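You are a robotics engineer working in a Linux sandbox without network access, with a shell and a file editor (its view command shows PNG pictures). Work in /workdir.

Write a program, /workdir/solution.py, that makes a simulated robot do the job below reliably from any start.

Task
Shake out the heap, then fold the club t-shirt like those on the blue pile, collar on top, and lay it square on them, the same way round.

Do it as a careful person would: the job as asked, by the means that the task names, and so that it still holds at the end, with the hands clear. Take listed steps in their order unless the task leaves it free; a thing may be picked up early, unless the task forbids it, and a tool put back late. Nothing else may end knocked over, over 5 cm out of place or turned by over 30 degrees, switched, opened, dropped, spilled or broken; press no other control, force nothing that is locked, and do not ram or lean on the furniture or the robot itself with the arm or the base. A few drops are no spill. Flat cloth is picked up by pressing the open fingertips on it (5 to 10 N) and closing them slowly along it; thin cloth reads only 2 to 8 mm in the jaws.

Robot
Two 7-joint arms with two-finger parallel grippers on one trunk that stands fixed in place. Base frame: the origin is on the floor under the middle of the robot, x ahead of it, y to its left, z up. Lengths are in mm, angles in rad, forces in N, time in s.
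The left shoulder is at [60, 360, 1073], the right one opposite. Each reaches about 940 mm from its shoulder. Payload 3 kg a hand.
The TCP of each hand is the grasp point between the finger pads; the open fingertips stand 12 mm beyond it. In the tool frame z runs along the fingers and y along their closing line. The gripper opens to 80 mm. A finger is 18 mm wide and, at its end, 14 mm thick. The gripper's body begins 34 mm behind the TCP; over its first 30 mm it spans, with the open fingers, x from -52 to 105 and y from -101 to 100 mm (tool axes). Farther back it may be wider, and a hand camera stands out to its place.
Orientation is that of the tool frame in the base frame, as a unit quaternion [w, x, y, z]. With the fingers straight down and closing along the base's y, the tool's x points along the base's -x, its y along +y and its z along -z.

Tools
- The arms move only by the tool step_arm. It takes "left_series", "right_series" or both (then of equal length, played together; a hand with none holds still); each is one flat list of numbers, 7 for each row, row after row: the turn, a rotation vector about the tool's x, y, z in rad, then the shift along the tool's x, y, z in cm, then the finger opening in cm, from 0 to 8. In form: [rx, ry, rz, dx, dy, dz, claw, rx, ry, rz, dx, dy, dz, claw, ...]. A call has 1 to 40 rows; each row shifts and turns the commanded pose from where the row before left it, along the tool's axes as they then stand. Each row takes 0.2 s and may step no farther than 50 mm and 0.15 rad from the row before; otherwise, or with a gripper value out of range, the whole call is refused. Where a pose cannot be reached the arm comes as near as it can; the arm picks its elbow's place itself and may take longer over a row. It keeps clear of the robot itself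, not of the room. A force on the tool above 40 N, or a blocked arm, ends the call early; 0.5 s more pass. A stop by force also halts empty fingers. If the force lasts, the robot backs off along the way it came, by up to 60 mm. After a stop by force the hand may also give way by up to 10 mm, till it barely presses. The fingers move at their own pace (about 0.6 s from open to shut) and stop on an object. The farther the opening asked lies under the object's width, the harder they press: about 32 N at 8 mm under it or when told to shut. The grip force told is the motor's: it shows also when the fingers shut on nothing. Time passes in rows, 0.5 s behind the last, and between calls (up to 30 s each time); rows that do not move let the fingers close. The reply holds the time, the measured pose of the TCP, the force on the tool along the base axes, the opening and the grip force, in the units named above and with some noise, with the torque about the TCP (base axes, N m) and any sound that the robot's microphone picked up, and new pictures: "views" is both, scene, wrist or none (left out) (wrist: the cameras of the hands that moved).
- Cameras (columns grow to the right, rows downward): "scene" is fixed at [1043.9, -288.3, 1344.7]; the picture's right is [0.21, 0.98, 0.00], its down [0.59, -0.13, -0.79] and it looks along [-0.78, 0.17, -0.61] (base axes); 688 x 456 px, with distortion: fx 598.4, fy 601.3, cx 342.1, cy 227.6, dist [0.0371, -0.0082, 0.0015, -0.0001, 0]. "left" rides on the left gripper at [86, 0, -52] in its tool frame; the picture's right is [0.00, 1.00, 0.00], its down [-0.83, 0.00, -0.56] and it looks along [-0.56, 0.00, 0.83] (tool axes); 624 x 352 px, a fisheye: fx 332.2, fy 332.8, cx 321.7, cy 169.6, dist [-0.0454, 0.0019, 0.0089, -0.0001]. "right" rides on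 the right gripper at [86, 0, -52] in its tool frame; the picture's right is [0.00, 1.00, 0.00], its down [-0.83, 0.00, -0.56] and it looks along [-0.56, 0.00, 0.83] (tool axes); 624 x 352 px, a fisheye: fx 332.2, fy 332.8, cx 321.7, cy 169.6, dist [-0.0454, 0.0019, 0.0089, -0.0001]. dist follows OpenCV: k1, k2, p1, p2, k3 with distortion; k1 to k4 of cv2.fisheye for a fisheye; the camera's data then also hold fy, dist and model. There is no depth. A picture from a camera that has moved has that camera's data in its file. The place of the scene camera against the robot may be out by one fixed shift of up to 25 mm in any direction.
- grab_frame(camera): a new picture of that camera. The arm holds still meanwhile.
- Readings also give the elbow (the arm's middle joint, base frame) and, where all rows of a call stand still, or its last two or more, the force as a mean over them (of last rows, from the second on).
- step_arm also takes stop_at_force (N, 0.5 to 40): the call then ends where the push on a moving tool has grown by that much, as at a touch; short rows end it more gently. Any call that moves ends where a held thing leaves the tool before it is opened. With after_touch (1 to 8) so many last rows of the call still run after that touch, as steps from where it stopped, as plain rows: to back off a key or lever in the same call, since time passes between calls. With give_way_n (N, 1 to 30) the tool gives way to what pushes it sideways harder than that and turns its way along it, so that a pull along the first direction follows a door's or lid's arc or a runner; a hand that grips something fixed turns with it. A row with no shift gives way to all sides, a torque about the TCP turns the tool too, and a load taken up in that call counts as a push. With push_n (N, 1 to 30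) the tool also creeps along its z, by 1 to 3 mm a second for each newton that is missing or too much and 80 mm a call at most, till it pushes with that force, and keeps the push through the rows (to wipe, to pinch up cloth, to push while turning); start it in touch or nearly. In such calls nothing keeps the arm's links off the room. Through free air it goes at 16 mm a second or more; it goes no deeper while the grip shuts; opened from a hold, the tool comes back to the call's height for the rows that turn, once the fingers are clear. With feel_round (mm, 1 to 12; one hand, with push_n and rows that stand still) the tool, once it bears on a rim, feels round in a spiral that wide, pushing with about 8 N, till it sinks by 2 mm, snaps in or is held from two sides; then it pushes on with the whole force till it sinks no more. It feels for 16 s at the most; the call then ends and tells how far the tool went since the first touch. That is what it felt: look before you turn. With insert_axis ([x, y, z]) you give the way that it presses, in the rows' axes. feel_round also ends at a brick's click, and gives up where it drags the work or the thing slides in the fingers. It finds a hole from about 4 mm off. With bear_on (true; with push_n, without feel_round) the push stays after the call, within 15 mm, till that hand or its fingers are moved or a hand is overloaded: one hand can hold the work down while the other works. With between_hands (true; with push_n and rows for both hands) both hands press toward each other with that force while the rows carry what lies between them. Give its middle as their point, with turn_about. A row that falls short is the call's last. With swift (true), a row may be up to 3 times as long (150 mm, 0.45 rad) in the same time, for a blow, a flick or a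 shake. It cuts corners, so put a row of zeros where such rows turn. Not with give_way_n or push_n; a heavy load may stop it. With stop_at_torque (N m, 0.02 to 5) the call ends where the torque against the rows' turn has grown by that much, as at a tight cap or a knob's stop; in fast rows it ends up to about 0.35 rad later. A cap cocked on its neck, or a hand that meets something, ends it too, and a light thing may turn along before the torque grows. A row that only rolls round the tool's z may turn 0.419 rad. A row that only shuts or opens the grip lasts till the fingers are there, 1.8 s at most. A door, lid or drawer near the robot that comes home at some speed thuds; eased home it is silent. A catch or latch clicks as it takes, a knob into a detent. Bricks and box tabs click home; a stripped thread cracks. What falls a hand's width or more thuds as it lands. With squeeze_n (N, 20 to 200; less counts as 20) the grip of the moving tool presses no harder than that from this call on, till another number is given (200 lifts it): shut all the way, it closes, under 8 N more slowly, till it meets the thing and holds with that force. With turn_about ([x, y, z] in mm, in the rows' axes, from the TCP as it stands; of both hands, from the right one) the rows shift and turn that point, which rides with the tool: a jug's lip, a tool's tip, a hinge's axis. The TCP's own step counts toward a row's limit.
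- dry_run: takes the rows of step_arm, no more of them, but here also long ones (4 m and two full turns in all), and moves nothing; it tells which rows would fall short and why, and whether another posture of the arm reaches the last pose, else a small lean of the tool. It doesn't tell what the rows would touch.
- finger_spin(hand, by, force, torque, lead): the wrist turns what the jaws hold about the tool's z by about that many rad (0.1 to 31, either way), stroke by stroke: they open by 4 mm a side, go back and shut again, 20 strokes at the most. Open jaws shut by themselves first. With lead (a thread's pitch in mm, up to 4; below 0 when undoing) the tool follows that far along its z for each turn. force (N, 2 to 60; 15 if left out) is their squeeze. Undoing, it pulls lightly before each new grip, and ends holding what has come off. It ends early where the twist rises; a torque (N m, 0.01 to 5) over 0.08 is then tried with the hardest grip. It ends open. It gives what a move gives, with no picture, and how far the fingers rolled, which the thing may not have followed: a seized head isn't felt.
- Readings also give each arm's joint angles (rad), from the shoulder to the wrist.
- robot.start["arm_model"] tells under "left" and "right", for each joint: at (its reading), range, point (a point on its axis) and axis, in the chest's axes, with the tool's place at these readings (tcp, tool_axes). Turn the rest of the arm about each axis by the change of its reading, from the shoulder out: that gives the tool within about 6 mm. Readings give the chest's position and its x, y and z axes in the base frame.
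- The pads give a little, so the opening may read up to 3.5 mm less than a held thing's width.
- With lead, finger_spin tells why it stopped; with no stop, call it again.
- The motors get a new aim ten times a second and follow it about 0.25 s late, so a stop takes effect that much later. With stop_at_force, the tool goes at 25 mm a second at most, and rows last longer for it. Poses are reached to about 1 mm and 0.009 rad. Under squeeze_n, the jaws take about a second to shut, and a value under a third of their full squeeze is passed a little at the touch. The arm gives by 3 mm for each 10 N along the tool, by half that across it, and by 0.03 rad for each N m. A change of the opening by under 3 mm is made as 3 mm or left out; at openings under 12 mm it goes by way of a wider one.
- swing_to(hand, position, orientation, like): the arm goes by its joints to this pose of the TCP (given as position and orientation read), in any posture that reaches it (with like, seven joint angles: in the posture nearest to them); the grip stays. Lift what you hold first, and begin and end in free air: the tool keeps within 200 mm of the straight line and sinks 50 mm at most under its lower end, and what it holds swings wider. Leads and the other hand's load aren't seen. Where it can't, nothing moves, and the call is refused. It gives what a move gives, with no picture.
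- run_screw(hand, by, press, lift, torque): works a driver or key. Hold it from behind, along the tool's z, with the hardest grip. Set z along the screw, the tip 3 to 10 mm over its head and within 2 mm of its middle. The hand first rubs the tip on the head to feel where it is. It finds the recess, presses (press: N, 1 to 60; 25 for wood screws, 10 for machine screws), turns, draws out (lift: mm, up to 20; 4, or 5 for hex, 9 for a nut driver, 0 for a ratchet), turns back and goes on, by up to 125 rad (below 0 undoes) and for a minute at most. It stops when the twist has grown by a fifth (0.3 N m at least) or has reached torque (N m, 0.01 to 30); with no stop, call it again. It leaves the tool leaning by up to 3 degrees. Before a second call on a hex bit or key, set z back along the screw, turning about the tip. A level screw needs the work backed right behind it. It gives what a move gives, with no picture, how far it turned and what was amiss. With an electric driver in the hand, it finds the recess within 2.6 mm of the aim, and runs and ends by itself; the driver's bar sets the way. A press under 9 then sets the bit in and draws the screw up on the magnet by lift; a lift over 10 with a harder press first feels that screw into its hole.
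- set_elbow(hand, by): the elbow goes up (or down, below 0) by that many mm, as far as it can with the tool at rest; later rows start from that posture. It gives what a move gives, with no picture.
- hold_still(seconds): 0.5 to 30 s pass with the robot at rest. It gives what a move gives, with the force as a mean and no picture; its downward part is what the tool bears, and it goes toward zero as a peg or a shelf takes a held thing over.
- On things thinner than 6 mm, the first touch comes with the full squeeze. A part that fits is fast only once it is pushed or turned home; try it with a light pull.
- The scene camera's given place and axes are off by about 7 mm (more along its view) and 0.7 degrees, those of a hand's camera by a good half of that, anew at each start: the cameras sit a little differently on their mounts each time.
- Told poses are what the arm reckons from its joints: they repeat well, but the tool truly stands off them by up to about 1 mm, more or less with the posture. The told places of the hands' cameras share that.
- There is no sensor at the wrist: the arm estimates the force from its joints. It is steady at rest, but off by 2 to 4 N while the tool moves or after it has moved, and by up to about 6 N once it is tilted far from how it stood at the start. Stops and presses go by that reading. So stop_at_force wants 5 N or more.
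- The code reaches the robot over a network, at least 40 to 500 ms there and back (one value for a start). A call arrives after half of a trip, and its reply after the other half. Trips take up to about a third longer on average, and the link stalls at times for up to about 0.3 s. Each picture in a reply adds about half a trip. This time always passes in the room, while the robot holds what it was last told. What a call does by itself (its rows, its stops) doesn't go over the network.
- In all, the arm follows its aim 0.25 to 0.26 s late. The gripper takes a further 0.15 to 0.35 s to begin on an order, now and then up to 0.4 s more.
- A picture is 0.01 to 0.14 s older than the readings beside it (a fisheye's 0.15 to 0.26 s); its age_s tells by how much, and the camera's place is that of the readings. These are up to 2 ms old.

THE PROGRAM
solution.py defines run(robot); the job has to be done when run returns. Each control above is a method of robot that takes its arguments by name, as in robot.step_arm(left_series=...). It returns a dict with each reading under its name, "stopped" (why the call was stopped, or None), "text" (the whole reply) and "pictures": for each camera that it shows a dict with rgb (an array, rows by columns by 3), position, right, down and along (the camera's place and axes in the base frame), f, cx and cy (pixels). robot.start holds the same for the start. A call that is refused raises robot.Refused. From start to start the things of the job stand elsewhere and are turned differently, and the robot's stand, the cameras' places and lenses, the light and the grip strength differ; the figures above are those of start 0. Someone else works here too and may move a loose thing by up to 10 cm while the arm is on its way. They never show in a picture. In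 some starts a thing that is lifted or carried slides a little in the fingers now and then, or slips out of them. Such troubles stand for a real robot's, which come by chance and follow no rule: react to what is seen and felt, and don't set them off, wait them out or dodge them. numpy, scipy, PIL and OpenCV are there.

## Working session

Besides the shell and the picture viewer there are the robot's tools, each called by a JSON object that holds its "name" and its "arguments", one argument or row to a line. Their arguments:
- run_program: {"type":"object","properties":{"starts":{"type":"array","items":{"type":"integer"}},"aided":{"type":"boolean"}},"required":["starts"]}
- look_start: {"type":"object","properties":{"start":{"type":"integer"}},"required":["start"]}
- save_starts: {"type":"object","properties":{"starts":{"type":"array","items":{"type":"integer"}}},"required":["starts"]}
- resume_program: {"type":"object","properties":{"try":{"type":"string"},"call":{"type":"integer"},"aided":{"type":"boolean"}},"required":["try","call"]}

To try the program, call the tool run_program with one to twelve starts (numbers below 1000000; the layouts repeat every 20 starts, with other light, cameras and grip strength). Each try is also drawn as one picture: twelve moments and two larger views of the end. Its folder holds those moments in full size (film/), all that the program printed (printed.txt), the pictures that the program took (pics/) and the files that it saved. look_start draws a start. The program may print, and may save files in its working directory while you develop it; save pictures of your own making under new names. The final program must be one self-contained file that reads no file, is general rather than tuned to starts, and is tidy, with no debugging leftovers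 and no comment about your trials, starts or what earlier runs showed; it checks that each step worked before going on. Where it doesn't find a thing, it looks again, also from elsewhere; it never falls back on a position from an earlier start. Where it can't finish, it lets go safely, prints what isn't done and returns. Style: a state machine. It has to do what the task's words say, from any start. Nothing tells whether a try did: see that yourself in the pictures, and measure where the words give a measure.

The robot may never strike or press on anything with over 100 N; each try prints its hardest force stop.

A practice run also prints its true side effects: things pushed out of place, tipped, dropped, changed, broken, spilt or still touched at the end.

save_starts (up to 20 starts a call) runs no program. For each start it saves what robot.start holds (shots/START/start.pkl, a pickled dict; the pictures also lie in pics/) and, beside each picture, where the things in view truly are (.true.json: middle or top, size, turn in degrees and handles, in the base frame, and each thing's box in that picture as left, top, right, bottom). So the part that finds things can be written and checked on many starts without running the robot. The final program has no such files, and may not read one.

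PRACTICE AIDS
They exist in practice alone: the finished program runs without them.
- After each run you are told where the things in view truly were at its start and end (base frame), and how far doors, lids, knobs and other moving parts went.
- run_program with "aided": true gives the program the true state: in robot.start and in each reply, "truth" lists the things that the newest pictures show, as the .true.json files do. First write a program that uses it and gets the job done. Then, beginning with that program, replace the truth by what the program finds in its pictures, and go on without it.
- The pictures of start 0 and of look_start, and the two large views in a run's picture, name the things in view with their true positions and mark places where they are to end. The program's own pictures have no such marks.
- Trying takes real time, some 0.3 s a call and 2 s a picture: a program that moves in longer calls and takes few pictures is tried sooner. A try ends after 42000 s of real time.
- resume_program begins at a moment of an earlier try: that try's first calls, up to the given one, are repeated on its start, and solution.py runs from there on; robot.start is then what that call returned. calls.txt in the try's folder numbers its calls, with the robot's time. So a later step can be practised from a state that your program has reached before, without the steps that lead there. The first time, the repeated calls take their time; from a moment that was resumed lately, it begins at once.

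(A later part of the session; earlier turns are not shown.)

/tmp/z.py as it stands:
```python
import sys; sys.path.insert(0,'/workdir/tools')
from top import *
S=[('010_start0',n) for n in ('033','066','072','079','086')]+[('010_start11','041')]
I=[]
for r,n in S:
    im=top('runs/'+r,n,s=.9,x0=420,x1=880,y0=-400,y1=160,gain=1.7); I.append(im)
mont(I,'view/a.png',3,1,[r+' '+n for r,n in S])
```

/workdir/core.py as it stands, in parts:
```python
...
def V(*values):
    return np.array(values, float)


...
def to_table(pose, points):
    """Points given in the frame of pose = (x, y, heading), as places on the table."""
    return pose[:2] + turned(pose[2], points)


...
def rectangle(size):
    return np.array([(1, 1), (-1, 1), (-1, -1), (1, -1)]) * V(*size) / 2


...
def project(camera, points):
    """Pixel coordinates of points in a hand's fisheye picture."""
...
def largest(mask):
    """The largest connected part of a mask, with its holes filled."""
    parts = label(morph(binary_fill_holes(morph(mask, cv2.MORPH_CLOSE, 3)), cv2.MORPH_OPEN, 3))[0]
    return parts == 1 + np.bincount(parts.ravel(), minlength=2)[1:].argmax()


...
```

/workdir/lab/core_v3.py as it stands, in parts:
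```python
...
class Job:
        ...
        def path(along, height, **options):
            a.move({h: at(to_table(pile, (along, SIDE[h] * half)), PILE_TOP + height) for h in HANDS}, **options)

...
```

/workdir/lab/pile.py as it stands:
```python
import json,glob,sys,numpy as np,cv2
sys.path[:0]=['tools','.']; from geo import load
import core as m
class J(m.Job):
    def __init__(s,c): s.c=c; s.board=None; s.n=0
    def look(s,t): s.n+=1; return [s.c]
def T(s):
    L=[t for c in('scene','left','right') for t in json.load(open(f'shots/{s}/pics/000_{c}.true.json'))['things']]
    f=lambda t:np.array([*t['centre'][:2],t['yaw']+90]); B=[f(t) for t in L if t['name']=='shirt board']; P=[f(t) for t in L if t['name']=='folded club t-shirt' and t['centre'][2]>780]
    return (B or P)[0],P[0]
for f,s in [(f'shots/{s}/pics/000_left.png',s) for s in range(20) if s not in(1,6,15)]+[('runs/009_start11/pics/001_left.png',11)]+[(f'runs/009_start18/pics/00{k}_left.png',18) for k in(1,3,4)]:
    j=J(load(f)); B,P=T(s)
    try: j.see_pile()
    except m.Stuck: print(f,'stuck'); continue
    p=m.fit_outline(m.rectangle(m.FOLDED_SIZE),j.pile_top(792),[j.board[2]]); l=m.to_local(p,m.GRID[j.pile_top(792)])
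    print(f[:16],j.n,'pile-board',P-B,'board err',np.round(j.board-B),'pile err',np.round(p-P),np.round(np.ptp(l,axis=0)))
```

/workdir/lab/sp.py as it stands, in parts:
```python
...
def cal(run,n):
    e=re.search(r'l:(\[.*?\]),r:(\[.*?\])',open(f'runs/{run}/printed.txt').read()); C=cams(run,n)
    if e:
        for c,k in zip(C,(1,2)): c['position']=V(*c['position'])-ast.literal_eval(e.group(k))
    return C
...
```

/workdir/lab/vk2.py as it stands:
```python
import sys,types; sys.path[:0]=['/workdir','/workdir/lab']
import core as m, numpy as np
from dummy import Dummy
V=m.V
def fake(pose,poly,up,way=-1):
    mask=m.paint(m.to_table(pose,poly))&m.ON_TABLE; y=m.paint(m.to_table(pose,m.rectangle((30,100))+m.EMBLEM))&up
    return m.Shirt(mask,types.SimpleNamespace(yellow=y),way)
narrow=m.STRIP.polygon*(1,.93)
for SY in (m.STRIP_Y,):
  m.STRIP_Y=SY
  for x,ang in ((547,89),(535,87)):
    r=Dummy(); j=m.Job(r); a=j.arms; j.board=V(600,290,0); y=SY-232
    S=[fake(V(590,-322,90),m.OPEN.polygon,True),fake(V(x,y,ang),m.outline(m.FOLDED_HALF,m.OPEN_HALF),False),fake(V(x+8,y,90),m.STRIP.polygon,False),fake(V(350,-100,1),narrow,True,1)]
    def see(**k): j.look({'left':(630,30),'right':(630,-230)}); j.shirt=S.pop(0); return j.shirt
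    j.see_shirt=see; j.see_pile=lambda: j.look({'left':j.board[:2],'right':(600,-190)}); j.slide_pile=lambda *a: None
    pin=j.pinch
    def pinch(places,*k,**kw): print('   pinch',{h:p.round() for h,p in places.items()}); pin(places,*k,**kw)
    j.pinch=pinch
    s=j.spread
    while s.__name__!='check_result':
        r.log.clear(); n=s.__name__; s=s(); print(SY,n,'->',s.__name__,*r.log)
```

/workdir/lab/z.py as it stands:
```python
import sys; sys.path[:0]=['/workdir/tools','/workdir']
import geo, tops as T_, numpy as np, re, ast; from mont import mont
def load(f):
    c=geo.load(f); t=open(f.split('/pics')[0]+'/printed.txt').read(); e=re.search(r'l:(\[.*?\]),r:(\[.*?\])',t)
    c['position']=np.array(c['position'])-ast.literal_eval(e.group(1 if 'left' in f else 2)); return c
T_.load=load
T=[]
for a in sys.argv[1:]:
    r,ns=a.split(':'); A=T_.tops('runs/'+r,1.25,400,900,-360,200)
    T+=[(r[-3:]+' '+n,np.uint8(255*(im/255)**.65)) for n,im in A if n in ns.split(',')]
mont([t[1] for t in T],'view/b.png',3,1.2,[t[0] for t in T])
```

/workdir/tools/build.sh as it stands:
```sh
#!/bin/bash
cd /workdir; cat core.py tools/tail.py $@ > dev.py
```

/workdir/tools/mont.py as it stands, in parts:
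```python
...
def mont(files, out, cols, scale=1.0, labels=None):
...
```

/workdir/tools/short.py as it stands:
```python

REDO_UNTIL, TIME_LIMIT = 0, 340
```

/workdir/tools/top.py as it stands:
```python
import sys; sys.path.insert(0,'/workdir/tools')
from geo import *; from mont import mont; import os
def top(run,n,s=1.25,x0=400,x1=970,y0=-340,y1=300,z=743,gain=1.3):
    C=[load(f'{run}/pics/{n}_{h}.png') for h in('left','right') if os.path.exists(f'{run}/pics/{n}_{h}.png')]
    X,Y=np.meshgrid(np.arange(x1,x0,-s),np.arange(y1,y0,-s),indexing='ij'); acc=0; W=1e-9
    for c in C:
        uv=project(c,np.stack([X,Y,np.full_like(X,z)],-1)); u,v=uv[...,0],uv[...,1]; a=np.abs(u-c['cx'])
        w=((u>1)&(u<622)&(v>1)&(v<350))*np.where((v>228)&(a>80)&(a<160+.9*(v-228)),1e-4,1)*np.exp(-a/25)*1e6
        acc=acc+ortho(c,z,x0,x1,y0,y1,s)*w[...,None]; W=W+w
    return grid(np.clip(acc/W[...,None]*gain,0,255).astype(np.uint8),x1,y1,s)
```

View /workdir/view/b.png

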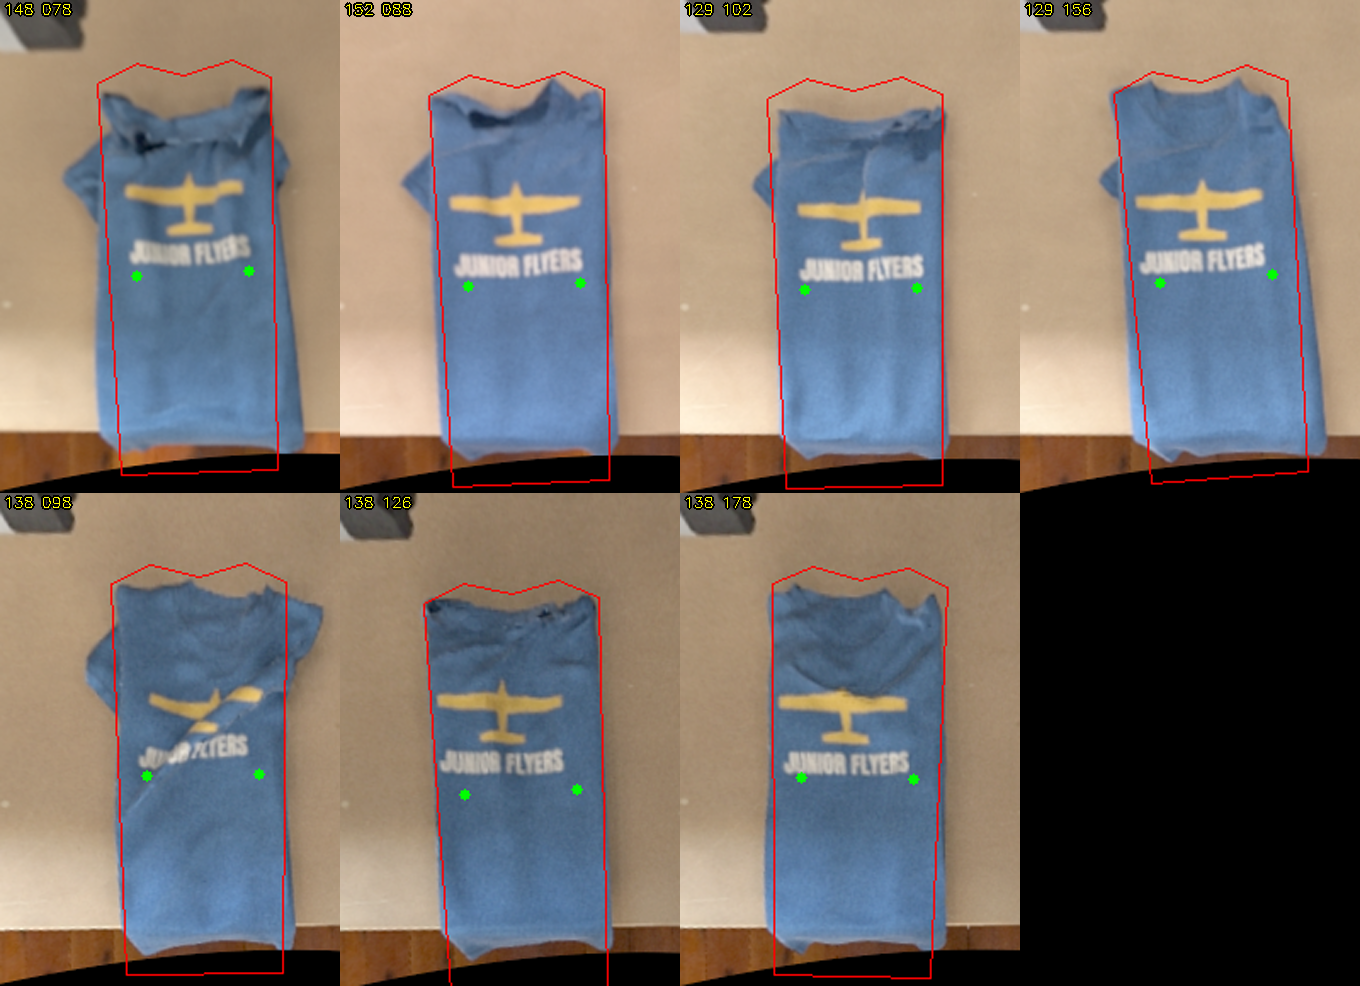

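```bash
cd /workdir; cp core.py lab/core_v16.py; awk 'length>120' core.py; python3 -m pyflakes core.py 2>/dev/null; timeout 100 python3 lab/vk2.py 2>&1 | tail -8; free -g; tools/build.sh tools/short.py; cp dev.py solution.py
```

```text
   pinch {'right': array([ 687., -320.]), 'left': array([794.,  19.])}
-95.0 fold_other_side -> turn_over [n17 cl40@16 LOW762] [n18 cl47@0 LOW761] [n11 cl127@7]
   pinch {'left': array([627., 129.]), 'right': array([459., 129.])}
-95.0 turn_over -> bring_pile [n18 cl40@17] [n32 cl27@23 LOW736] [n14 cl25@13] [n12 cl22@7] [n22 cl22@21 LOW762]
-95.0 bring_pile -> take_strip [n21 cl22@0 LOW762] [n7 cl77@0]
   pinch {'left': array([584., -30.]), 'right': array([ 586., -162.])}
-95.0 take_strip -> lay_on_pile [n20 cl22@18 LOW749]
-95.0 lay_on_pile -> check_result [n12 cl21@9] [n11 cl20@8] [n16 cl20@4]
               total        used        free      shared  buff/cache   available
Mem:               3           0           3           0           0           3
Swap:              0           0           0
```

{"name": "run_program", "arguments": {
  "starts": [153,157]
}}

```text
start 153: the program ran to its end; ended at 345 s after 75 calls; force stops 0; side effects: none; picture: runs/033_start153/film.png
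truly, at the start (base frame, mm): club t-shirt middle [621.0, -220.0, 775.0], its own corners (two of the hem, then the upper outer ends) [[702.0, -225.0, 742.0], [626.0, -243.0, 741.0], [604.0, -122.0, 741.0], [682.0, -293.0, 743.0]], the middle of its top edge [530.0, -167.0, 741.0], 17% lying open; folded club t-shirt middle [617.0, 173.0, 786.0], turned -89.0 degrees; folded club t-shirt middle [614.0, 176.0, 765.0], turned -91.0 degrees; shirt board middle [614.0, 174.0, 747.0], turned -90.0 degrees; parts box middle [462.0, -686.0, 1060.0], turned -174.0 degrees; parts box middle [452.0, -683.0, 1012.0], turned -178.0 degrees; parts box middle [461.0, -677.0, 972.0], turned -177.0 degrees
truly, at the end (base frame, mm): club t-shirt middle [605.0, 193.0, 811.0], its own corners (two of the hem, then the upper outer ends) [[710.0, 294.0, 806.0], [717.0, 143.0, 802.0], [640.0, 205.0, 805.0], [660.0, 274.0, 814.0]], the middle of its top edge [718.0, 183.0, 798.0], 29% lying open; folded club t-shirt middle [618.0, 179.0, 786.0], turned -89.0 degrees
0.37 1.43 0.04 1.68 0.61]
  check turn_over True [1, 20] (24, 34)
 #53 pinch n33 259+6.2 l[632,115,773]e1 g4.8 q0.3,-0.3,0.6 r[477,112,776]e2 g3.9 q-0.5,-0.8,0.2 
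 #54 turn_over n14 262+0.9 l[632,-2,1240]e0 g4.8 q0.5,-0.2,1.6 r[475,-6,1240]e2 g3.9 q-0.4,-0.7,1.0 
  swing right [ 0.62 -0.28  0.17  2.09 -0.43  0.95  0.97]
 #56 turn_over n12 268+0.9 l[520,-6,1240]e0 g4.8 q0.4,0.2,1.3 r[520,-164,1240]e1 g3.9 q-0.5,0.0,1.4 
  swing right [ 0.23 -0.23  0.1   1.91  0.18  1.41 -1.26]
 #58 put_down n22 276+0.9 l[778,-5,766]e2 g5.1 q0.1,-0.0,0.3 r[775,-162,765]e3 g3.9 q0.1,0.1,0.2 
== turn_over -> bring_pile t276 r4614
 #59 look n21 282+2.3 l[539,30,1212]e1 g80.1 q-0.1,0.1,1.7 r[539,-230,1212]e1 g79.8 q-0.1,0.0,1.6 
  swing left [0.32 0.19 0.28 1.44 0.06 1.68 0.6 ]
  swing right [-0.02 -0.08  0.25  1.76  0.06  1.64  0.22]
  check bring_pile True [4, 6, 24] (35, 24, 70)
 #62 look n9 290+1.8 l[525,382,1212]e1 g80.1 q-0.0,-0.0,1.6 r[510,-190,1212]e0 g79.8 q0.3,0.1,1.6 
  swing left [-0.32 -0.18  0.25  1.87  0.03  1.64 -0.08]
  board [614. 383.  -1.] []
 #64 push n19 296+1.0 l[616,447,831]e2 g80.1 q0.2,0.4,0.7 r[400,-370,1120]e1 g79.8 q0.1,0.0,1.3 
 #65 push n2 301+4.1 l[616,539,830]e1 g80.1 q0.1,0.4,0.8 
 #66 push n10 304+0.9 l[615,416,830]e1 g80.1 q0.2,0.5,0.7 
 #67 look n15 308+0.9 l[522,256,1212]e1 g80.1 q0.3,0.1,1.6 r[510,-190,1212]e1 g79.8 q0.3,0.1,1.6 
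  board [613. 263.  -0.] []
== bring_pile -> take_strip t308 r4771
 #68 pinch n20 315+3.5 l[602,-40,776]e2 g6.0 q0.6,-0.3,0.3 r[611,-172,775]e1 g6.3 q0.3,-0.1,0.4 
== take_strip -> lay_on_pile t315 r4893
 #69 lay_on_pi n12 318+0.8 l[752,-29,1086]e1 g6.0 q0.7,-0.2,0.9 r[761,-164,1086]e1 g6.3 q0.3,-0.1,1.3 
 #70 lay_on_pi n10 321+0.9 l[743,319,1087]e2 g6.0 q0.6,-0.3,1.3 r[744,186,1086]e2 g6.3 q0.3,-0.3,0.6 
 #71 put_down n16 326+0.9 l[530,321,825]e2 g6.0 q0.6,-0.2,0.9 r[531,187,825]e2 g6.0 q0.7,0.1,0.7 
== lay_on_pile -> check_result t326 r5188
 #72 look n22 331+1.3 l[522,263,1213]e1 g79.8 q1.0,0.2,1.7 r[510,-190,1213]e1 g80.1 q0.3,0.1,1.6 
  swing left [-0.26 -0.17  0.4   1.85  0.09  1.64  0.13]
  check check_result True [5, 18, 6, 21, 6, -3, 0] (22, 22, 30, 30, 22, 22, 15)
== check_result -> return_pile t334 r5286
 #74 push n29 341+1.1 l[613,334,861]e1 g79.8 q0.3,0.8,0.9 r[399,-369,1121]e1 g80.1 q0.0,0.0,1.3 
 #75 look n16 345+1.0 l[523,173,1212]e1 g79.8 q0.5,0.1,1.6 r[510,-190,1213]e0 g80.1 q0.3,0.1,1.6 
  board [612. 180.  -0.] []
  check return_pile True [0, 0, 0] (1.6, 1.6, 2)
== return_pile -> None t345 r5336

start 157: the program ran to its end; ended at 368 s after 87 calls; force stops 0; side effects: none; picture: runs/033_start157/film.png
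truly, at the start (base frame, mm): club t-shirt middle [639.0, -200.0, 775.0], its own corners (two of the hem, then the upper outer ends) [[558.0, -195.0, 742.0], [634.0, -177.0, 741.0], [656.0, -298.0, 741.0], [578.0, -127.0, 743.0]], the middle of its top edge [730.0, -253.0, 741.0], 17% lying open; parts box middle [462.0, -685.0, 1060.0], turned -174.0 degrees; parts box middle [452.0, -683.0, 1012.0], turned -177.0 degrees; parts box middle [461.0, -677.0, 972.0], turned -177.0 degrees; folded club t-shirt middle [632.0, 125.0, 786.0], turned -72.0 degrees; folded club t-shirt middle [631.0, 134.0, 765.0], turned -75.0 degrees; parts box middle [685.0, -681.0, 1050.0], turned -178.0 degrees; parts box middle [689.0, -678.0, 1002.0], turned -179.0 degrees; shirt board middle [630.0, 126.0, 747.0], turned -74.0 degrees; parts box middle [682.0, -683.0, 967.0], turned -180.0 degrees
truly, at the end (base frame, mm): club t-shirt middle [611.0, 128.0, 809.0], its own corners (two of the hem, then the upper outer ends) [[681.0, 257.0, 803.0], [750.0, 107.0, 807.0], [648.0, 136.0, 816.0], [639.0, 215.0, 819.0]], the middle of its top edge [717.0, 174.0, 798.0], 30% lying open; folded club t-shirt middle [613.0, 121.0, 786.0], turned -69.0 degrees
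3  1.76  0.06  1.64  0.23]
  check turn_over True [22, 7] (24, 34)
 #65 pinch n32 288+3.9 l[645,120,774]e2 g3.4 q0.3,-0.4,0.6 r[476,119,775]e3 g3.7 q-0.2,-1.0,0.3 
 #66 turn_over n14 292+1.4 l[647,-7,1240]e0 g3.4 q0.5,-0.2,1.6 r[479,-8,1237]e3 g3.7 q-0.0,-0.5,1.0 
 #67 turn_over n12 295+0.8 l[520,0,1240]e1 g2.8 q0.4,0.2,1.3 r[520,-169,1238]e2 g3.7 q-0.8,-0.1,1.4 
  swing right [ 0.28 -0.23  0.05  1.91  0.15  1.41 -1.26]
 #69 put_down n22 303+0.6 l[781,-3,766]e3 g2.8 q0.1,-0.1,0.3 r[779,-169,765]e1 g3.7 q0.0,0.1,0.2 
== turn_over -> bring_pile t303 r5208
 #70 look n21 308+1.1 l[540,30,1212]e0 g79.4 q0.0,0.1,1.7 r[541,-231,1213]e2 g80.0 q-0.2,0.0,1.6 
  swing left [0.34 0.2  0.26 1.43 0.05 1.68 0.6 ]
  swing right [ 0.04 -0.08  0.2   1.76  0.06  1.64  0.23]
  check bring_pile True [-8, 9, 36] (35, 24, 70)
 #73 look n9 314+0.9 l[504,378,1212]e3 g79.4 q-0.1,-0.0,1.6 r[510,-190,1212]e1 g80.0 q0.2,0.1,1.6 
  swing left [-0.31 -0.25  0.23  1.94  0.04  1.63 -0.09]
  board [597. 379.  -1.] []
 #75 push n19 320+0.8 l[597,444,830]e1 g79.4 q0.2,0.4,0.7 r[400,-370,1120]e0 g80.0 q0.1,0.0,1.2 
 #76 push n2 324+3.8 l[599,536,830]e1 g79.4 q0.1,0.4,0.8 
 #77 push n10 327+0.6 l[596,432,829]e2 g79.4 q0.2,0.4,0.7 
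 #78 look n15 330+0.5 l[505,270,1212]e1 g79.4 q0.3,0.1,1.6 r[510,-189,1212]e1 g80.0 q0.3,0.1,1.6 
  board [597. 277.  -1.] []
== bring_pile -> take_strip t330 r5346
 #79 pinch n19 337+3.2 l[596,-24,774]e4 g6.2 q0.6,-0.3,0.4 r[602,-158,775]e2 g5.9 q0.4,-0.0,0.4 
== take_strip -> lay_on_pile t337 r5447
 #80 lay_on_pi n12 340+0.7 l[748,-23,1083]e3 g6.2 q0.7,-0.2,0.9 r[751,-157,1086]e1 g5.9 q0.4,-0.1,1.3 
 #81 lay_on_pi n11 343+0.6 l[728,332,1085]e2 g6.2 q0.6,-0.2,1.3 r[728,198,1085]e3 g5.9 q0.3,-0.3,0.6 
 #82 put_down n16 347+0.6 l[514,338,825]e1 g6.2 q0.5,-0.2,0.9 r[516,202,825]e4 g5.9 q0.7,0.1,0.6 
== lay_on_pile -> check_result t347 r5720
 #83 look n23 354+2.0 l[507,276,1212]e1 g80.0 q0.8,0.2,1.7 r[510,-190,1212]e1 g79.7 q0.3,0.1,1.6 
  swing left [-0.28 -0.23  0.39  1.91  0.11  1.63  0.09]
  check check_result True [6, 21, 8, 28, 7, -2, 5] (22, 22, 30, 30, 22, 22, 15)
== check_result -> return_pile t355 r5857
 #85 push n31 362+0.9 l[535,259,861]e2 g80.0 q0.5,1.3,0.5 r[401,-369,1120]e1 g79.7 q0.0,0.0,1.2 
 #86 look n18 366+0.5 l[532,119,1213]e1 g80.0 q0.7,0.1,1.6 r[511,-189,1212]e2 g79.7 q0.3,0.1,1.6 
  swing left [-0.28  0.03  0.73  1.65  0.06  1.65  0.45]
  board [612. 121.  21.] []
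  check return_pile True [1, 0, 0] (1.6, 1.6, 2)
== return_pile -> None t368 r5931
```

View /workdir/runs/033_start153/film.png

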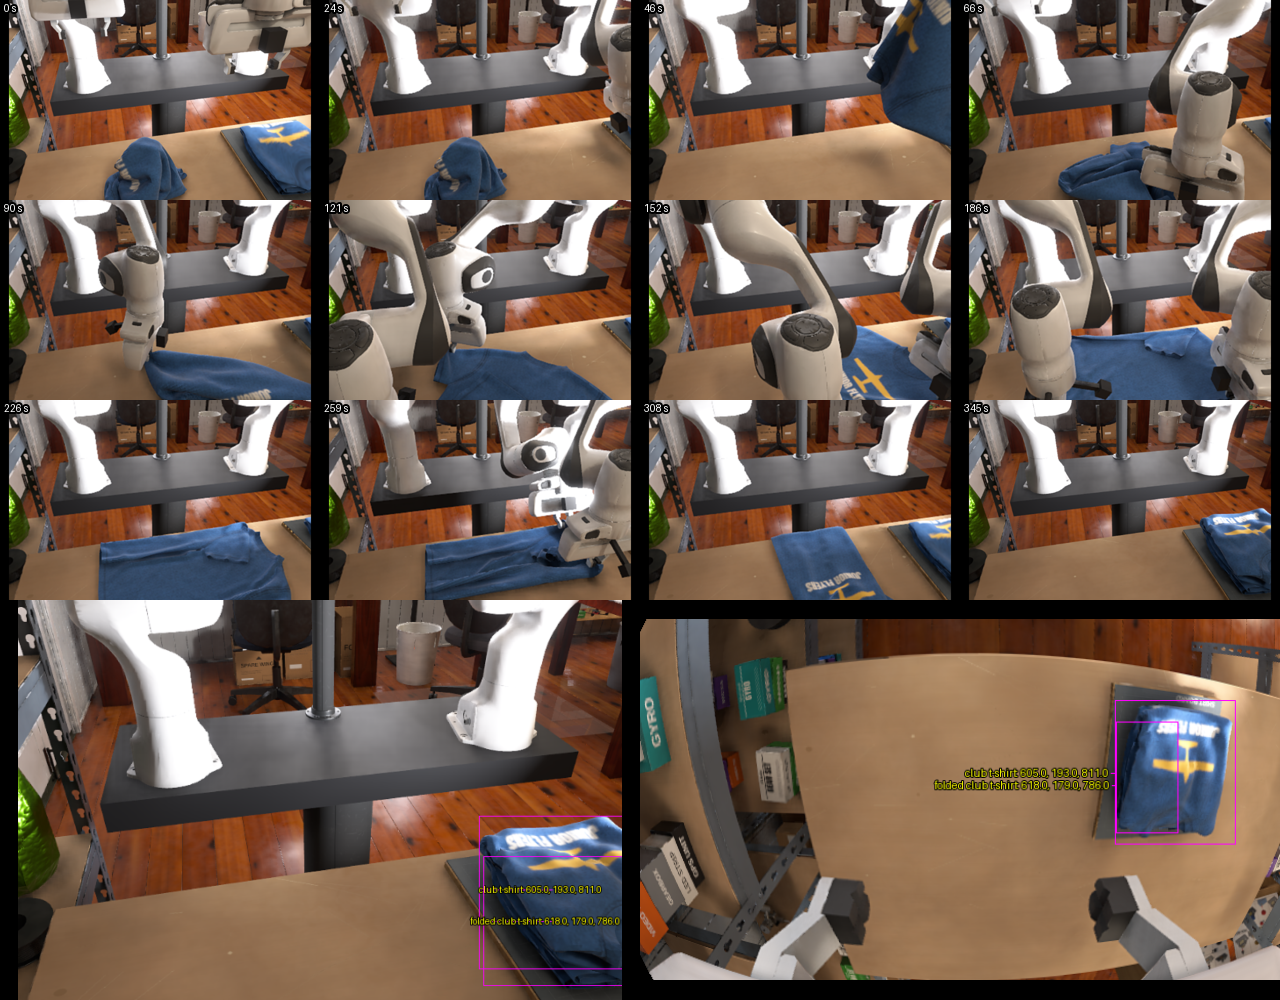

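View /workdir/runs/033_start157/film.png

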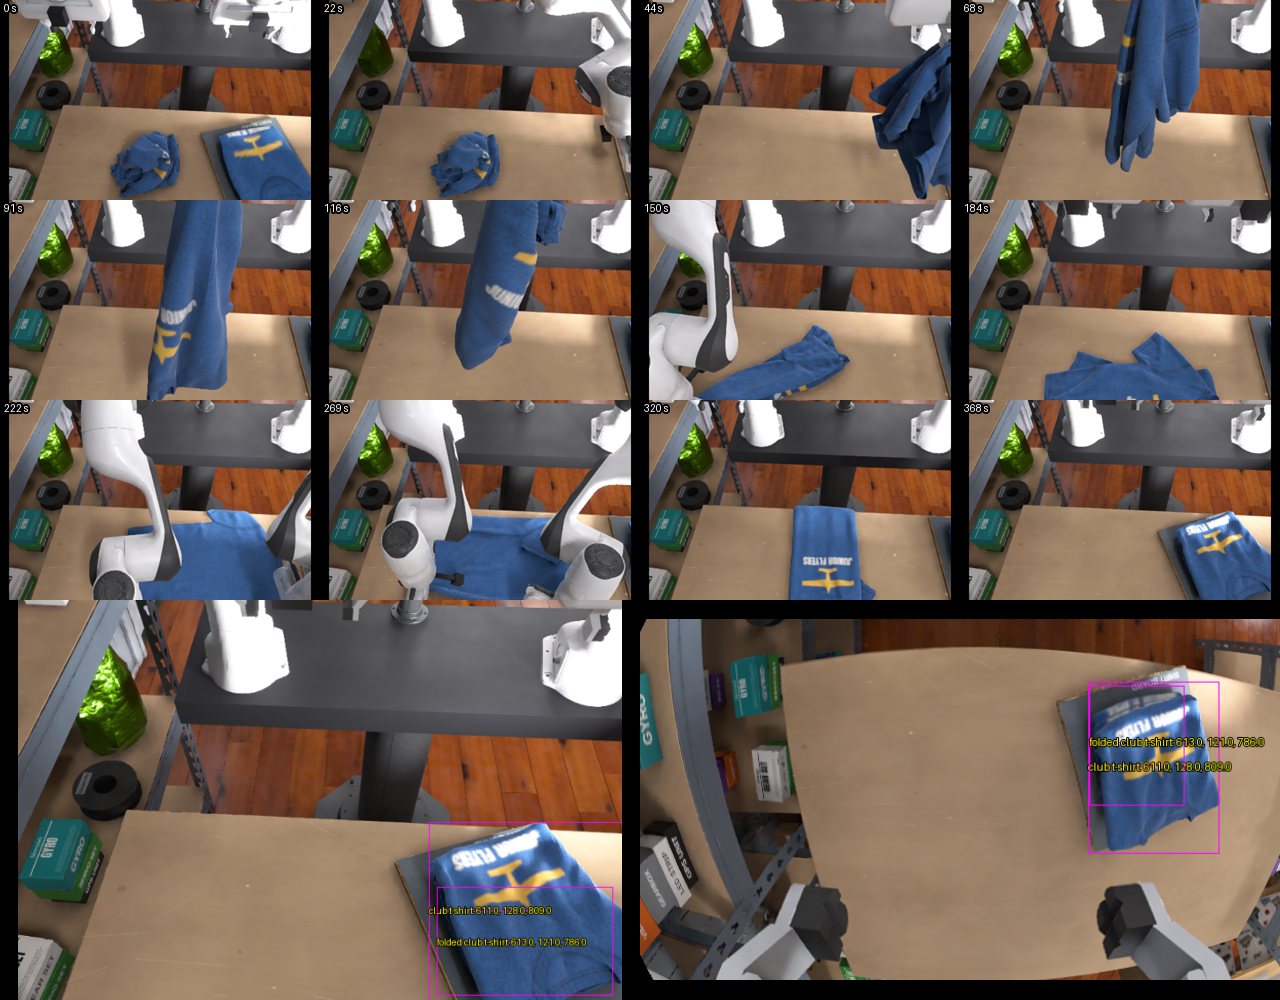

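```bash
cd /workdir; grep -v "^ #\|swing" runs/033_start153/printed.txt | head -60; echo; grep -v "^ #\|swing" runs/033_start157/printed.txt | head -70; ls runs/033_start153/pics | tail -8; ls runs/033_start157/pics | tail -8; cat tools/pile.py
```

```text
== calibrate [{l:[0,7,0],r:[3,1,0]}] -> find_pile t13 r33
  board [613. 174.  -0.] []
  board [614. 382.  -0.] []
== clear_table -> shake_out t28 r69
== shake_out -> take_tip t56 r413
== take_tip -> trail_out t66 r554
== trail_out -> stretch_ends t79 r761
== stretch_ends -> spread t105 r1548
  fit [ 933. -305.  138.] down share 0.6
  holds [71,sleeve,True,right] [110,shoulder,False,right] [120,shoulder,True,right] [141,sleeve,False,right] [{r:[775,-382],l:[502,-242]}]
== spread -> spread t136 r2196
  fit [ 712. -327.  105.] up share 0.66
  check lies_open False [32, 154, 3, 4, 5, 22, 15] (22, 28, 24, 22, 35, 45, 40)
  holds [127,shoulder,False,right] [137,shoulder,True,right] [184,shoulder,False,right] [264,shoulder,True,right] [{r:[838,-196],l:[746,114]}]
== spread -> spread t169 r2909
  fit [ 546. -343.   85.] down share 0.75
  holds [45,shoulder,False,right] [119,hem,True,left] [119,hem,True,right] [125,shoulder,False,right] [{r:[696,-323],l:[728,50]}]
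== spread -> spread t199 r3410
  fit [ 586. -339.   90.] up share 0.8
  check lies_open True [4, 19, 5, 3, 10, 3, 0] (22, 28, 24, 22, 35, 45, 40)
== spread -> fold_first_side t207 r3473
== fold_first_side -> fold_other_side t221 r3679
  fit [ 539. -331.   89.] down share 0.7
  check fold_other_side True [2, 0, 0] (14, 45, 45)
  check fold_other_side True [2, 0, 0, 2, 11, 6, 1] (14, 26, 25, 20, 28, 26, 26)
== fold_other_side -> turn_over t239 r3958
  check turn_over True [1, 20] (24, 34)
== turn_over -> bring_pile t276 r4614
  check bring_pile True [4, 6, 24] (35, 24, 70)
  board [614. 383.  -1.] []
  board [613. 263.  -0.] []
== bring_pile -> take_strip t308 r4771
== take_strip -> lay_on_pile t315 r4893
== lay_on_pile -> check_result t326 r5188
  check check_result True [5, 18, 6, 21, 6, -3, 0] (22, 22, 30, 30, 22, 22, 15)
== check_result -> return_pile t334 r5286
  board [612. 180.  -0.] []
  check return_pile True [0, 0, 0] (1.6, 1.6, 2)
== return_pile -> None t345 r5336

== calibrate [{l:[-3,-3,0],r:[-7,-2,0]}] -> find_pile t12 r33
  board [633. 123.  16.] []
  board [597. 378.  -1.] []
== clear_table -> shake_out t29 r74
== shake_out -> take_tip t52 r376
== take_tip -> trail_out t62 r523
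== trail_out -> stretch_ends t73 r706
== stretch_ends -> take_tip t75 r743
== take_tip -> trail_out t84 r821
== trail_out -> stretch_ends t97 r1195
== stretch_ends -> take_tip t101 r1397
== take_tip -> trail_out t110 r1699
== trail_out -> stretch_ends t122 r1977
== stretch_ends -> take_tip t124 r2022
== take_tip -> trail_out t138 r2231
== trail_out -> stretch_ends t150 r2520
== stretch_ends -> spread t178 r3158
  fit [ 845. -352.  102.] down share 0.46
  holds [24,sleeve,True,right] [75,shoulder,False,right] [85,shoulder,True,right] [94,sleeve,False,right] [{r:[691,-358],l:[546,-52]}]
== spread -> spread t206 r3655
  fit [ 669. -267.   96.] down share 0.9
  holds [24,shoulder,False,right] [78,sleeve,True,right] [78,sleeve,False,right] [80,shoulder,False,right] [{r:[812,-228],l:[763,163]}]
== spread -> spread t235 r4175
  fit [ 594. -328.   92.] up share 0.83
  check lies_open True [2, 6, 5, 10, -6, 5, 2] (22, 28, 24, 22, 35, 45, 40)
== spread -> fold_first_side t241 r4235
== fold_first_side -> fold_other_side t257 r4502
  fit [ 566. -327.   90.] down share 0.75
  check fold_other_side True [4, 24, 0] (14, 45, 45)
  check fold_other_side True [4, 24, 0, 6, 6, 6, 2] (14, 26, 25, 20, 28, 26, 26)
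== fold_other_side -> turn_over t272 r4672
  check turn_over True [22, 7] (24, 34)
== turn_over -> bring_pile t303 r5208
  check bring_pile True [-8, 9, 36] (35, 24, 70)
  board [597. 379.  -1.] []
  board [597. 277.  -1.] []
== bring_pile -> take_strip t330 r5346
== take_strip -> lay_on_pile t337 r5447
== lay_on_pile -> check_result t347 r5720
  check check_result True [6, 21, 8, 28, 7, -2, 5] (22, 22, 30, 30, 22, 22, 15)
== check_result -> return_pile t355 r5857
  board [612. 121.  21.] []
  check return_pile True [1, 0, 0] (1.6, 1.6, 2)
== return_pile -> None t368 r5931
101_left.json
101_left.png
101_right.json
101_right.png
104_left.json
104_left.png
104_right.json
104_right.png
114_left.json
114_left.png
114_right.json
114_right.png
118_left.json
118_left.png
118_right.json
118_right.png
# pile.py RUN N:x,y,heading ... : close top view of the pile at z=808 with the pile's outline
import sys; sys.path[:0]=['/workdir/tools','/workdir']
from geo import *; from mont import mont; import core as m
ims=[];names=[]
for a in sys.argv[1:]:
    run,n,p=a.split(':'); pose=np.array(eval(p),float); c=load(f'/workdir/runs/{run}/pics/{n}_left.png')
    s=.8; U,W=np.meshgrid(np.arange(190,-190,-s),np.arange(170,-170,-s),indexing='ij'); P=m.to_table(pose,np.dstack([U,W]))
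    uv=project(c,np.dstack([P,np.full_like(U,805)])).astype(np.float32); im=cv2.remap(np.ascontiguousarray(c["rgb"][...,::-1]),uv[...,0],uv[...,1],cv2.INTER_CUBIC); im=np.uint8(255*(im/255)**.7)
    cv2.rectangle(im,(int((170-107.5)/s),int((190-122)/s)),(int((170+107.5)/s),int((190+122)/s)),(0,0,255),1); ims.append(im); names.append(a)
mont(ims,'/workdir/view/a.png',4,1,names)
```

```bash
cd /workdir; ls runs/033_start153/pics/*left.png | tail -4; ls runs/033_start157/pics/*left.png | tail -4; python3 tools/pile.py 033_start153:104:616,179,0 033_start157:118:613,123,21 033_start153:101:615,263,0 033_start157:114:597,277,-1
```

```text
runs/033_start153/pics/088_left.png
runs/033_start153/pics/094_left.png
runs/033_start153/pics/101_left.png
runs/033_start153/pics/104_left.png
runs/033_start157/pics/102_left.png
runs/033_start157/pics/108_left.png
runs/033_start157/pics/114_left.png
runs/033_start157/pics/118_left.png
```

View /workdir/view/a.png

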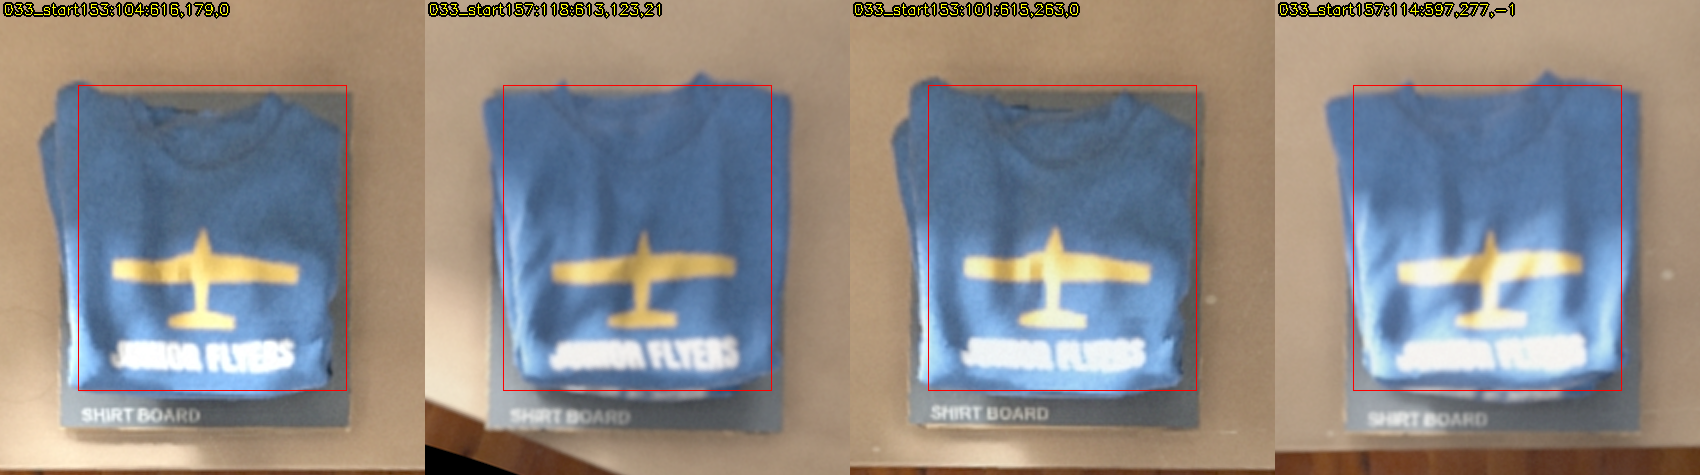

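```bash
cd /workdir; cat > lab/ms.py <<'EOF'
from sp import *
import json
def top(c,pose,z,s=.7):
    U,W=np.meshgrid(np.arange(170,-170,-s),np.arange(165,-165,-s),indexing='ij'); P=to_table(pose,np.dstack([U,W]))
    u,v=project(c,np.dstack([P,np.full_like(U,z)])); im=cv2.remap(np.ascontiguousarray(c['rgb'][...,::-1]),u,v,cv2.INTER_CUBIC)
    b,g,r=cv2.split(cv2.GaussianBlur(im,(0,0),1).astype(float)); bl=(b-r)/(b+r+12); bl-=np.percentile(bl,15)
    mk=largest(bl>.42); im=np.uint8(255*(im/255)**.7)
    for mm,col in ((0,(0,0,255)),(25,(0,255,255))): cv2.rectangle(im,(int((165-107.5-mm)/s),int((170-122-mm)/s)),(int((165+107.5+mm)/s),int((170+122+mm)/s)),col,1)
    return im,U[mk],W[mk]
T=[];N=[]
for a in sys.argv[1:]:
    run,n,p=a.split(':'); pose=V(*eval(p)); C=cal(run,n)
    im,U,W=top(C[0],pose,806); T.append(im); N.append(run[-3:])
    print(run,'u',np.percentile(U,[0,100]).round(),'v at u=-100..100',[(round(W[abs(U-u)<3].max()),round(W[abs(U-u)<3].min())) for u in (-100,-50,0,50,85)])
mont(T,'view/a.png',4,1,N)
EOF
grep -h "truly, at the end" runs/031_start1*/*.txt 2>/dev/null | cut -c1-500; ls runs/031_start148 runs/031_start148/pics | tail -30; ls runs/031_start152/pics | tail -4; grep -n "size" shots/0/pics/000_left.true.json | head; python3 -c "
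import json
for t in json.load(open('/workdir/shots/0/pics/000_left.true.json')): print(t)" | cut -c1-600
```

```text
069_right.json
069_right.png
078_left.json
078_left.png
078_right.json
078_right.png
081_left.json
081_left.png
081_right.json
081_right.png
087_left.json
087_left.png
087_right.json
087_right.png
090_left.json
090_left.png
090_right.json
090_right.png
096_left.json
096_left.png
096_right.json
096_right.png
100_left.json
100_left.png
100_right.json
100_right.png
104_left.json
104_left.png
104_right.json
104_right.png
122_left.json
122_left.png
122_right.json
122_right.png
1:{"time_s": 0.0, "things": [{"name": "club t-shirt", "centre": [621.0, -220.0, 775.0], "corners": [[583.0, -305.0, 750.0], [730.0, -288.0, 744.0], [649.0, -120.0, 746.0], [524.0, -154.0, 750.0]], "top_z": 868.0, "own_corners": [[702.0, -225.0, 742.0], [626.0, -243.0, 741.0], [604.0, -122.0, 741.0], [682.0, -293.0, 743.0]], "lies_open": 0.17, "neck": [530.0, -167.0, 741.0], "box": [66, 58, 208, 217]}, {"name": "folded club t-shirt", "centre": [639.0, 104.0, 786.0], "size": [215.0, 244.0, 21.0], "yaw": -105.0, "tilt": 0, "foot_top_z": [776.0, 796.0], "box": [281, 49, 493, 245]}, {"name": "folded club t-shirt", "centre": [637.0, 106.0, 765.0], "size": [215.0, 244.0, 21.0], "yaw": -108.0, "tilt": 0, "foot_top_z": [753.0, 777.0], "box": [340, 37, 493, 103]}, {"name": "shirt board", "centre": [636.0, 106.0, 747.0], "size": [260.0, 300.0, 15.0], "yaw": -106.0, "tilt": 0, "foot_top_z": [740.0, 755.0], "box": [256, -8, 523, 248]}, {"name": "parts box", "centre": [458.0, -678.0, 1120.0], "size": [90.0, 80.0, 60.0], "yaw": 178.0, "tilt": 0, "foot_top_z": [1090.0, 1150.0]}, {"name": "parts box", "centre": [462.0, -685.0, 1060.0], "size": [90.0, 80.0, 60.0], "yaw": -174.0, "tilt": 0, "foot_top_z":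 [1030.0, 1090.0]}, {"name": "parts box", "centre": [452.0, -683.0, 1012.0], "size": [110.0, 70.0, 35.0], "yaw": -177.0, "tilt": 0, "foot_top_z": [995.0, 1030.0]}, {"name": "parts box", "centre": [461.0, -677.0, 972.0], "size": [130.0, 80.0, 45.0], "yaw": -177.0, "tilt": 0, "foot_top_z": [950.0, 995.0]}, {"name": "parts box", "centre": [685.0, -681.0, 1050.0], "size": [90.0, 80.0, 60.0], "yaw": -178.0, "tilt": 0, "foot_top_z": [1020.0, 1080.0]}]}
time_s
things
```

```bash
cd /workdir; ls runs/031_start148 | head; grep -rh "truly, at the end" runs/031_start1*/ 2>/dev/null | cut -c1-420; grep "board\|check_result" runs/031_start148/printed.txt | tail -4;  grep "board\|check_result" runs/031_start152/printed.txt | tail -9; python3 lab/ms.py 031_start148:104:677,207,-9 031_start152:122:644,131,21 033_start153:104:618,179,0.5 033_start157:118:613,121,21; ls runs/033_start153/pics | grep left.png | tr '\n' ' '; ls runs/033_start157/pics | grep left.png | tr '\n' ' '
```

```text
calls.txt
film
film.png
pics
printed.txt
solution.py
  check check_result True [3, 16, 5, 21, 6, 1, 10] (22, 22, 30, 30, 22, 22, 12)
== check_result -> return_pile t302 r4426
  board [647. 213.  -9.] []
  board [678. 207.  -9.] []
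== lay_on_pile -> check_result t295 r4416
  check check_result True [4, 10, 5, 20, 3, 14, 0] (22, 22, 30, 30, 22, 22, 12)
== check_result -> return_pile t303 r4497
  board [632. 125.  23.] []
  board [630. 125.  21.] []
  board [630. 126.  21.] []
  board [630. 124.  21.] []
  board [631. 126.  21.] []
  board [629. 125.  21.] []
031_start148 u [-120.  130.] v at u=-100..100 [(108, -116), (108, -114), (108, -114), (117, -116), (117, -111)]
031_start152 u [-127.  122.] v at u=-100..100 [(104, -102), (110, -108), (115, -112), (117, -114), (118, -103)]
033_start153 u [-132.  121.] v at u=-100..100 [(104, -101), (109, -104), (115, -109), (126, -108), (124, -109)]
033_start157 u [-123.  132.] v at u=-100..100 [(100, -109), (108, -109), (117, -115), (118, -116), (122, -116)]
000_left.png 001_left.png 003_left.png 005_left.png 006_left.png 010_left.png 011_left.png 018_left.png 037_left.png 046_left.png 054_left.png 064_left.png 070_left.png 075_left.png 085_left.png 088_left.png 094_left.png 101_left.png 104_left.png 000_left.png 001_left.png 003_left.png 005_left.png 006_left.png 010_left.png 014_left.png 021_left.png 038_left.png 054_left.png 063_left.png 072_left.png 080_left.png 085_left.png 090_left.png 099_left.png 102_left.png 108_left.png 114_left.png 118_left.png 
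```

View /workdir/view/a.png

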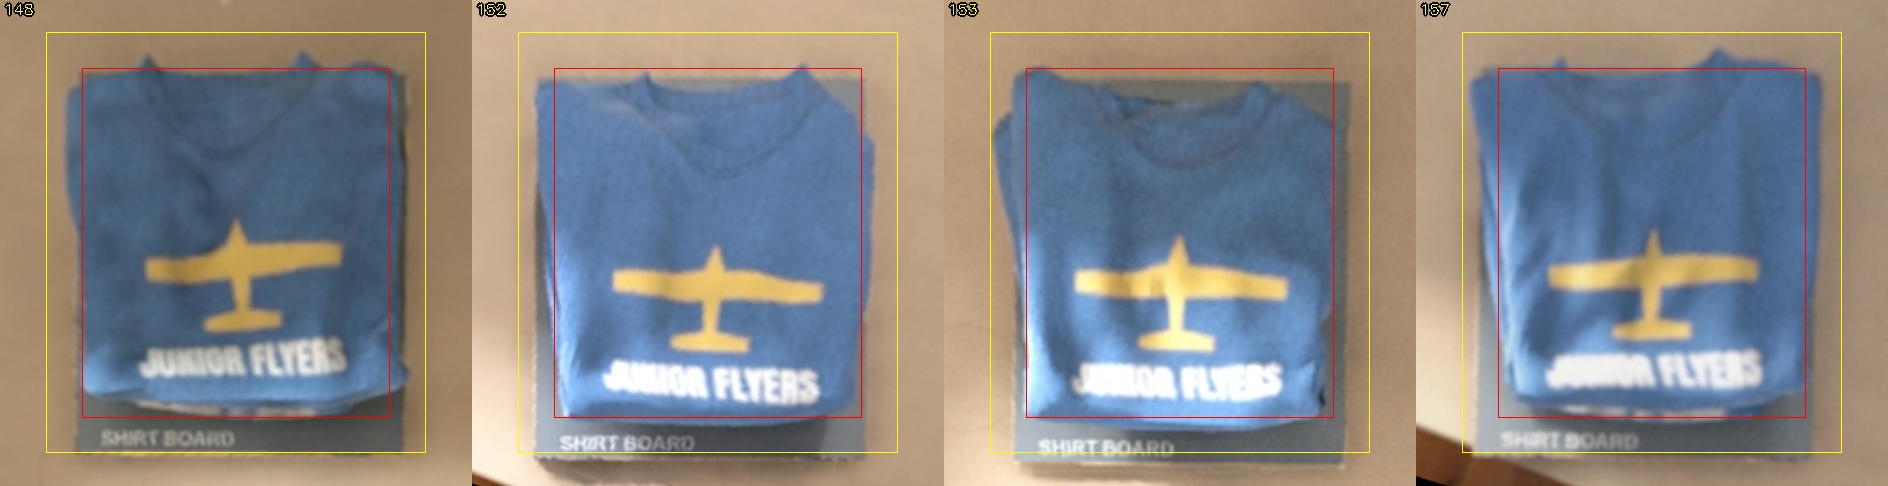

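```bash
cd /workdir; python3 lab/z.py 033_start153:070,075,085 033_start157:085,090,099; python3 - <<'EOF'
import sys; sys.path.insert(0,'/workdir/tools')
import cv2,glob; from mont import mont
f=lambda r,i:cv2.imread(sorted(glob.glob(f'/workdir/runs/{r}/film/*'))[i])
print(sorted(glob.glob('/workdir/runs/033_start153/film/*')))
a=cv2.imread('/workdir/runs/033_start153/pics/104_right.png'); b=cv2.imread('/workdir/runs/033_start153/pics/104_left.png')
c=cv2.imread('/workdir/runs/033_start157/pics/118_left.png')
mont([b[20:300,170:460],a[20:300,334:624],c[20:300,170:460]],'/workdir/view/a.png',3,2.1,['153 L','153 R','157 L'])
EOF
```

```text
['/workdir/runs/033_start153/film/00_0s.png', '/workdir/runs/033_start153/film/01_24s.png', '/workdir/runs/033_start153/film/02_46s.png', '/workdir/runs/033_start153/film/03_66s.png', '/workdir/runs/033_start153/film/04_90s.png', '/workdir/runs/033_start153/film/05_121s.png', '/workdir/runs/033_start153/film/06_152s.png', '/workdir/runs/033_start153/film/07_186s.png', '/workdir/runs/033_start153/film/08_226s.png', '/workdir/runs/033_start153/film/09_259s.png', '/workdir/runs/033_start153/film/10_308s.png', '/workdir/runs/033_start153/film/11_345s.png']
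```

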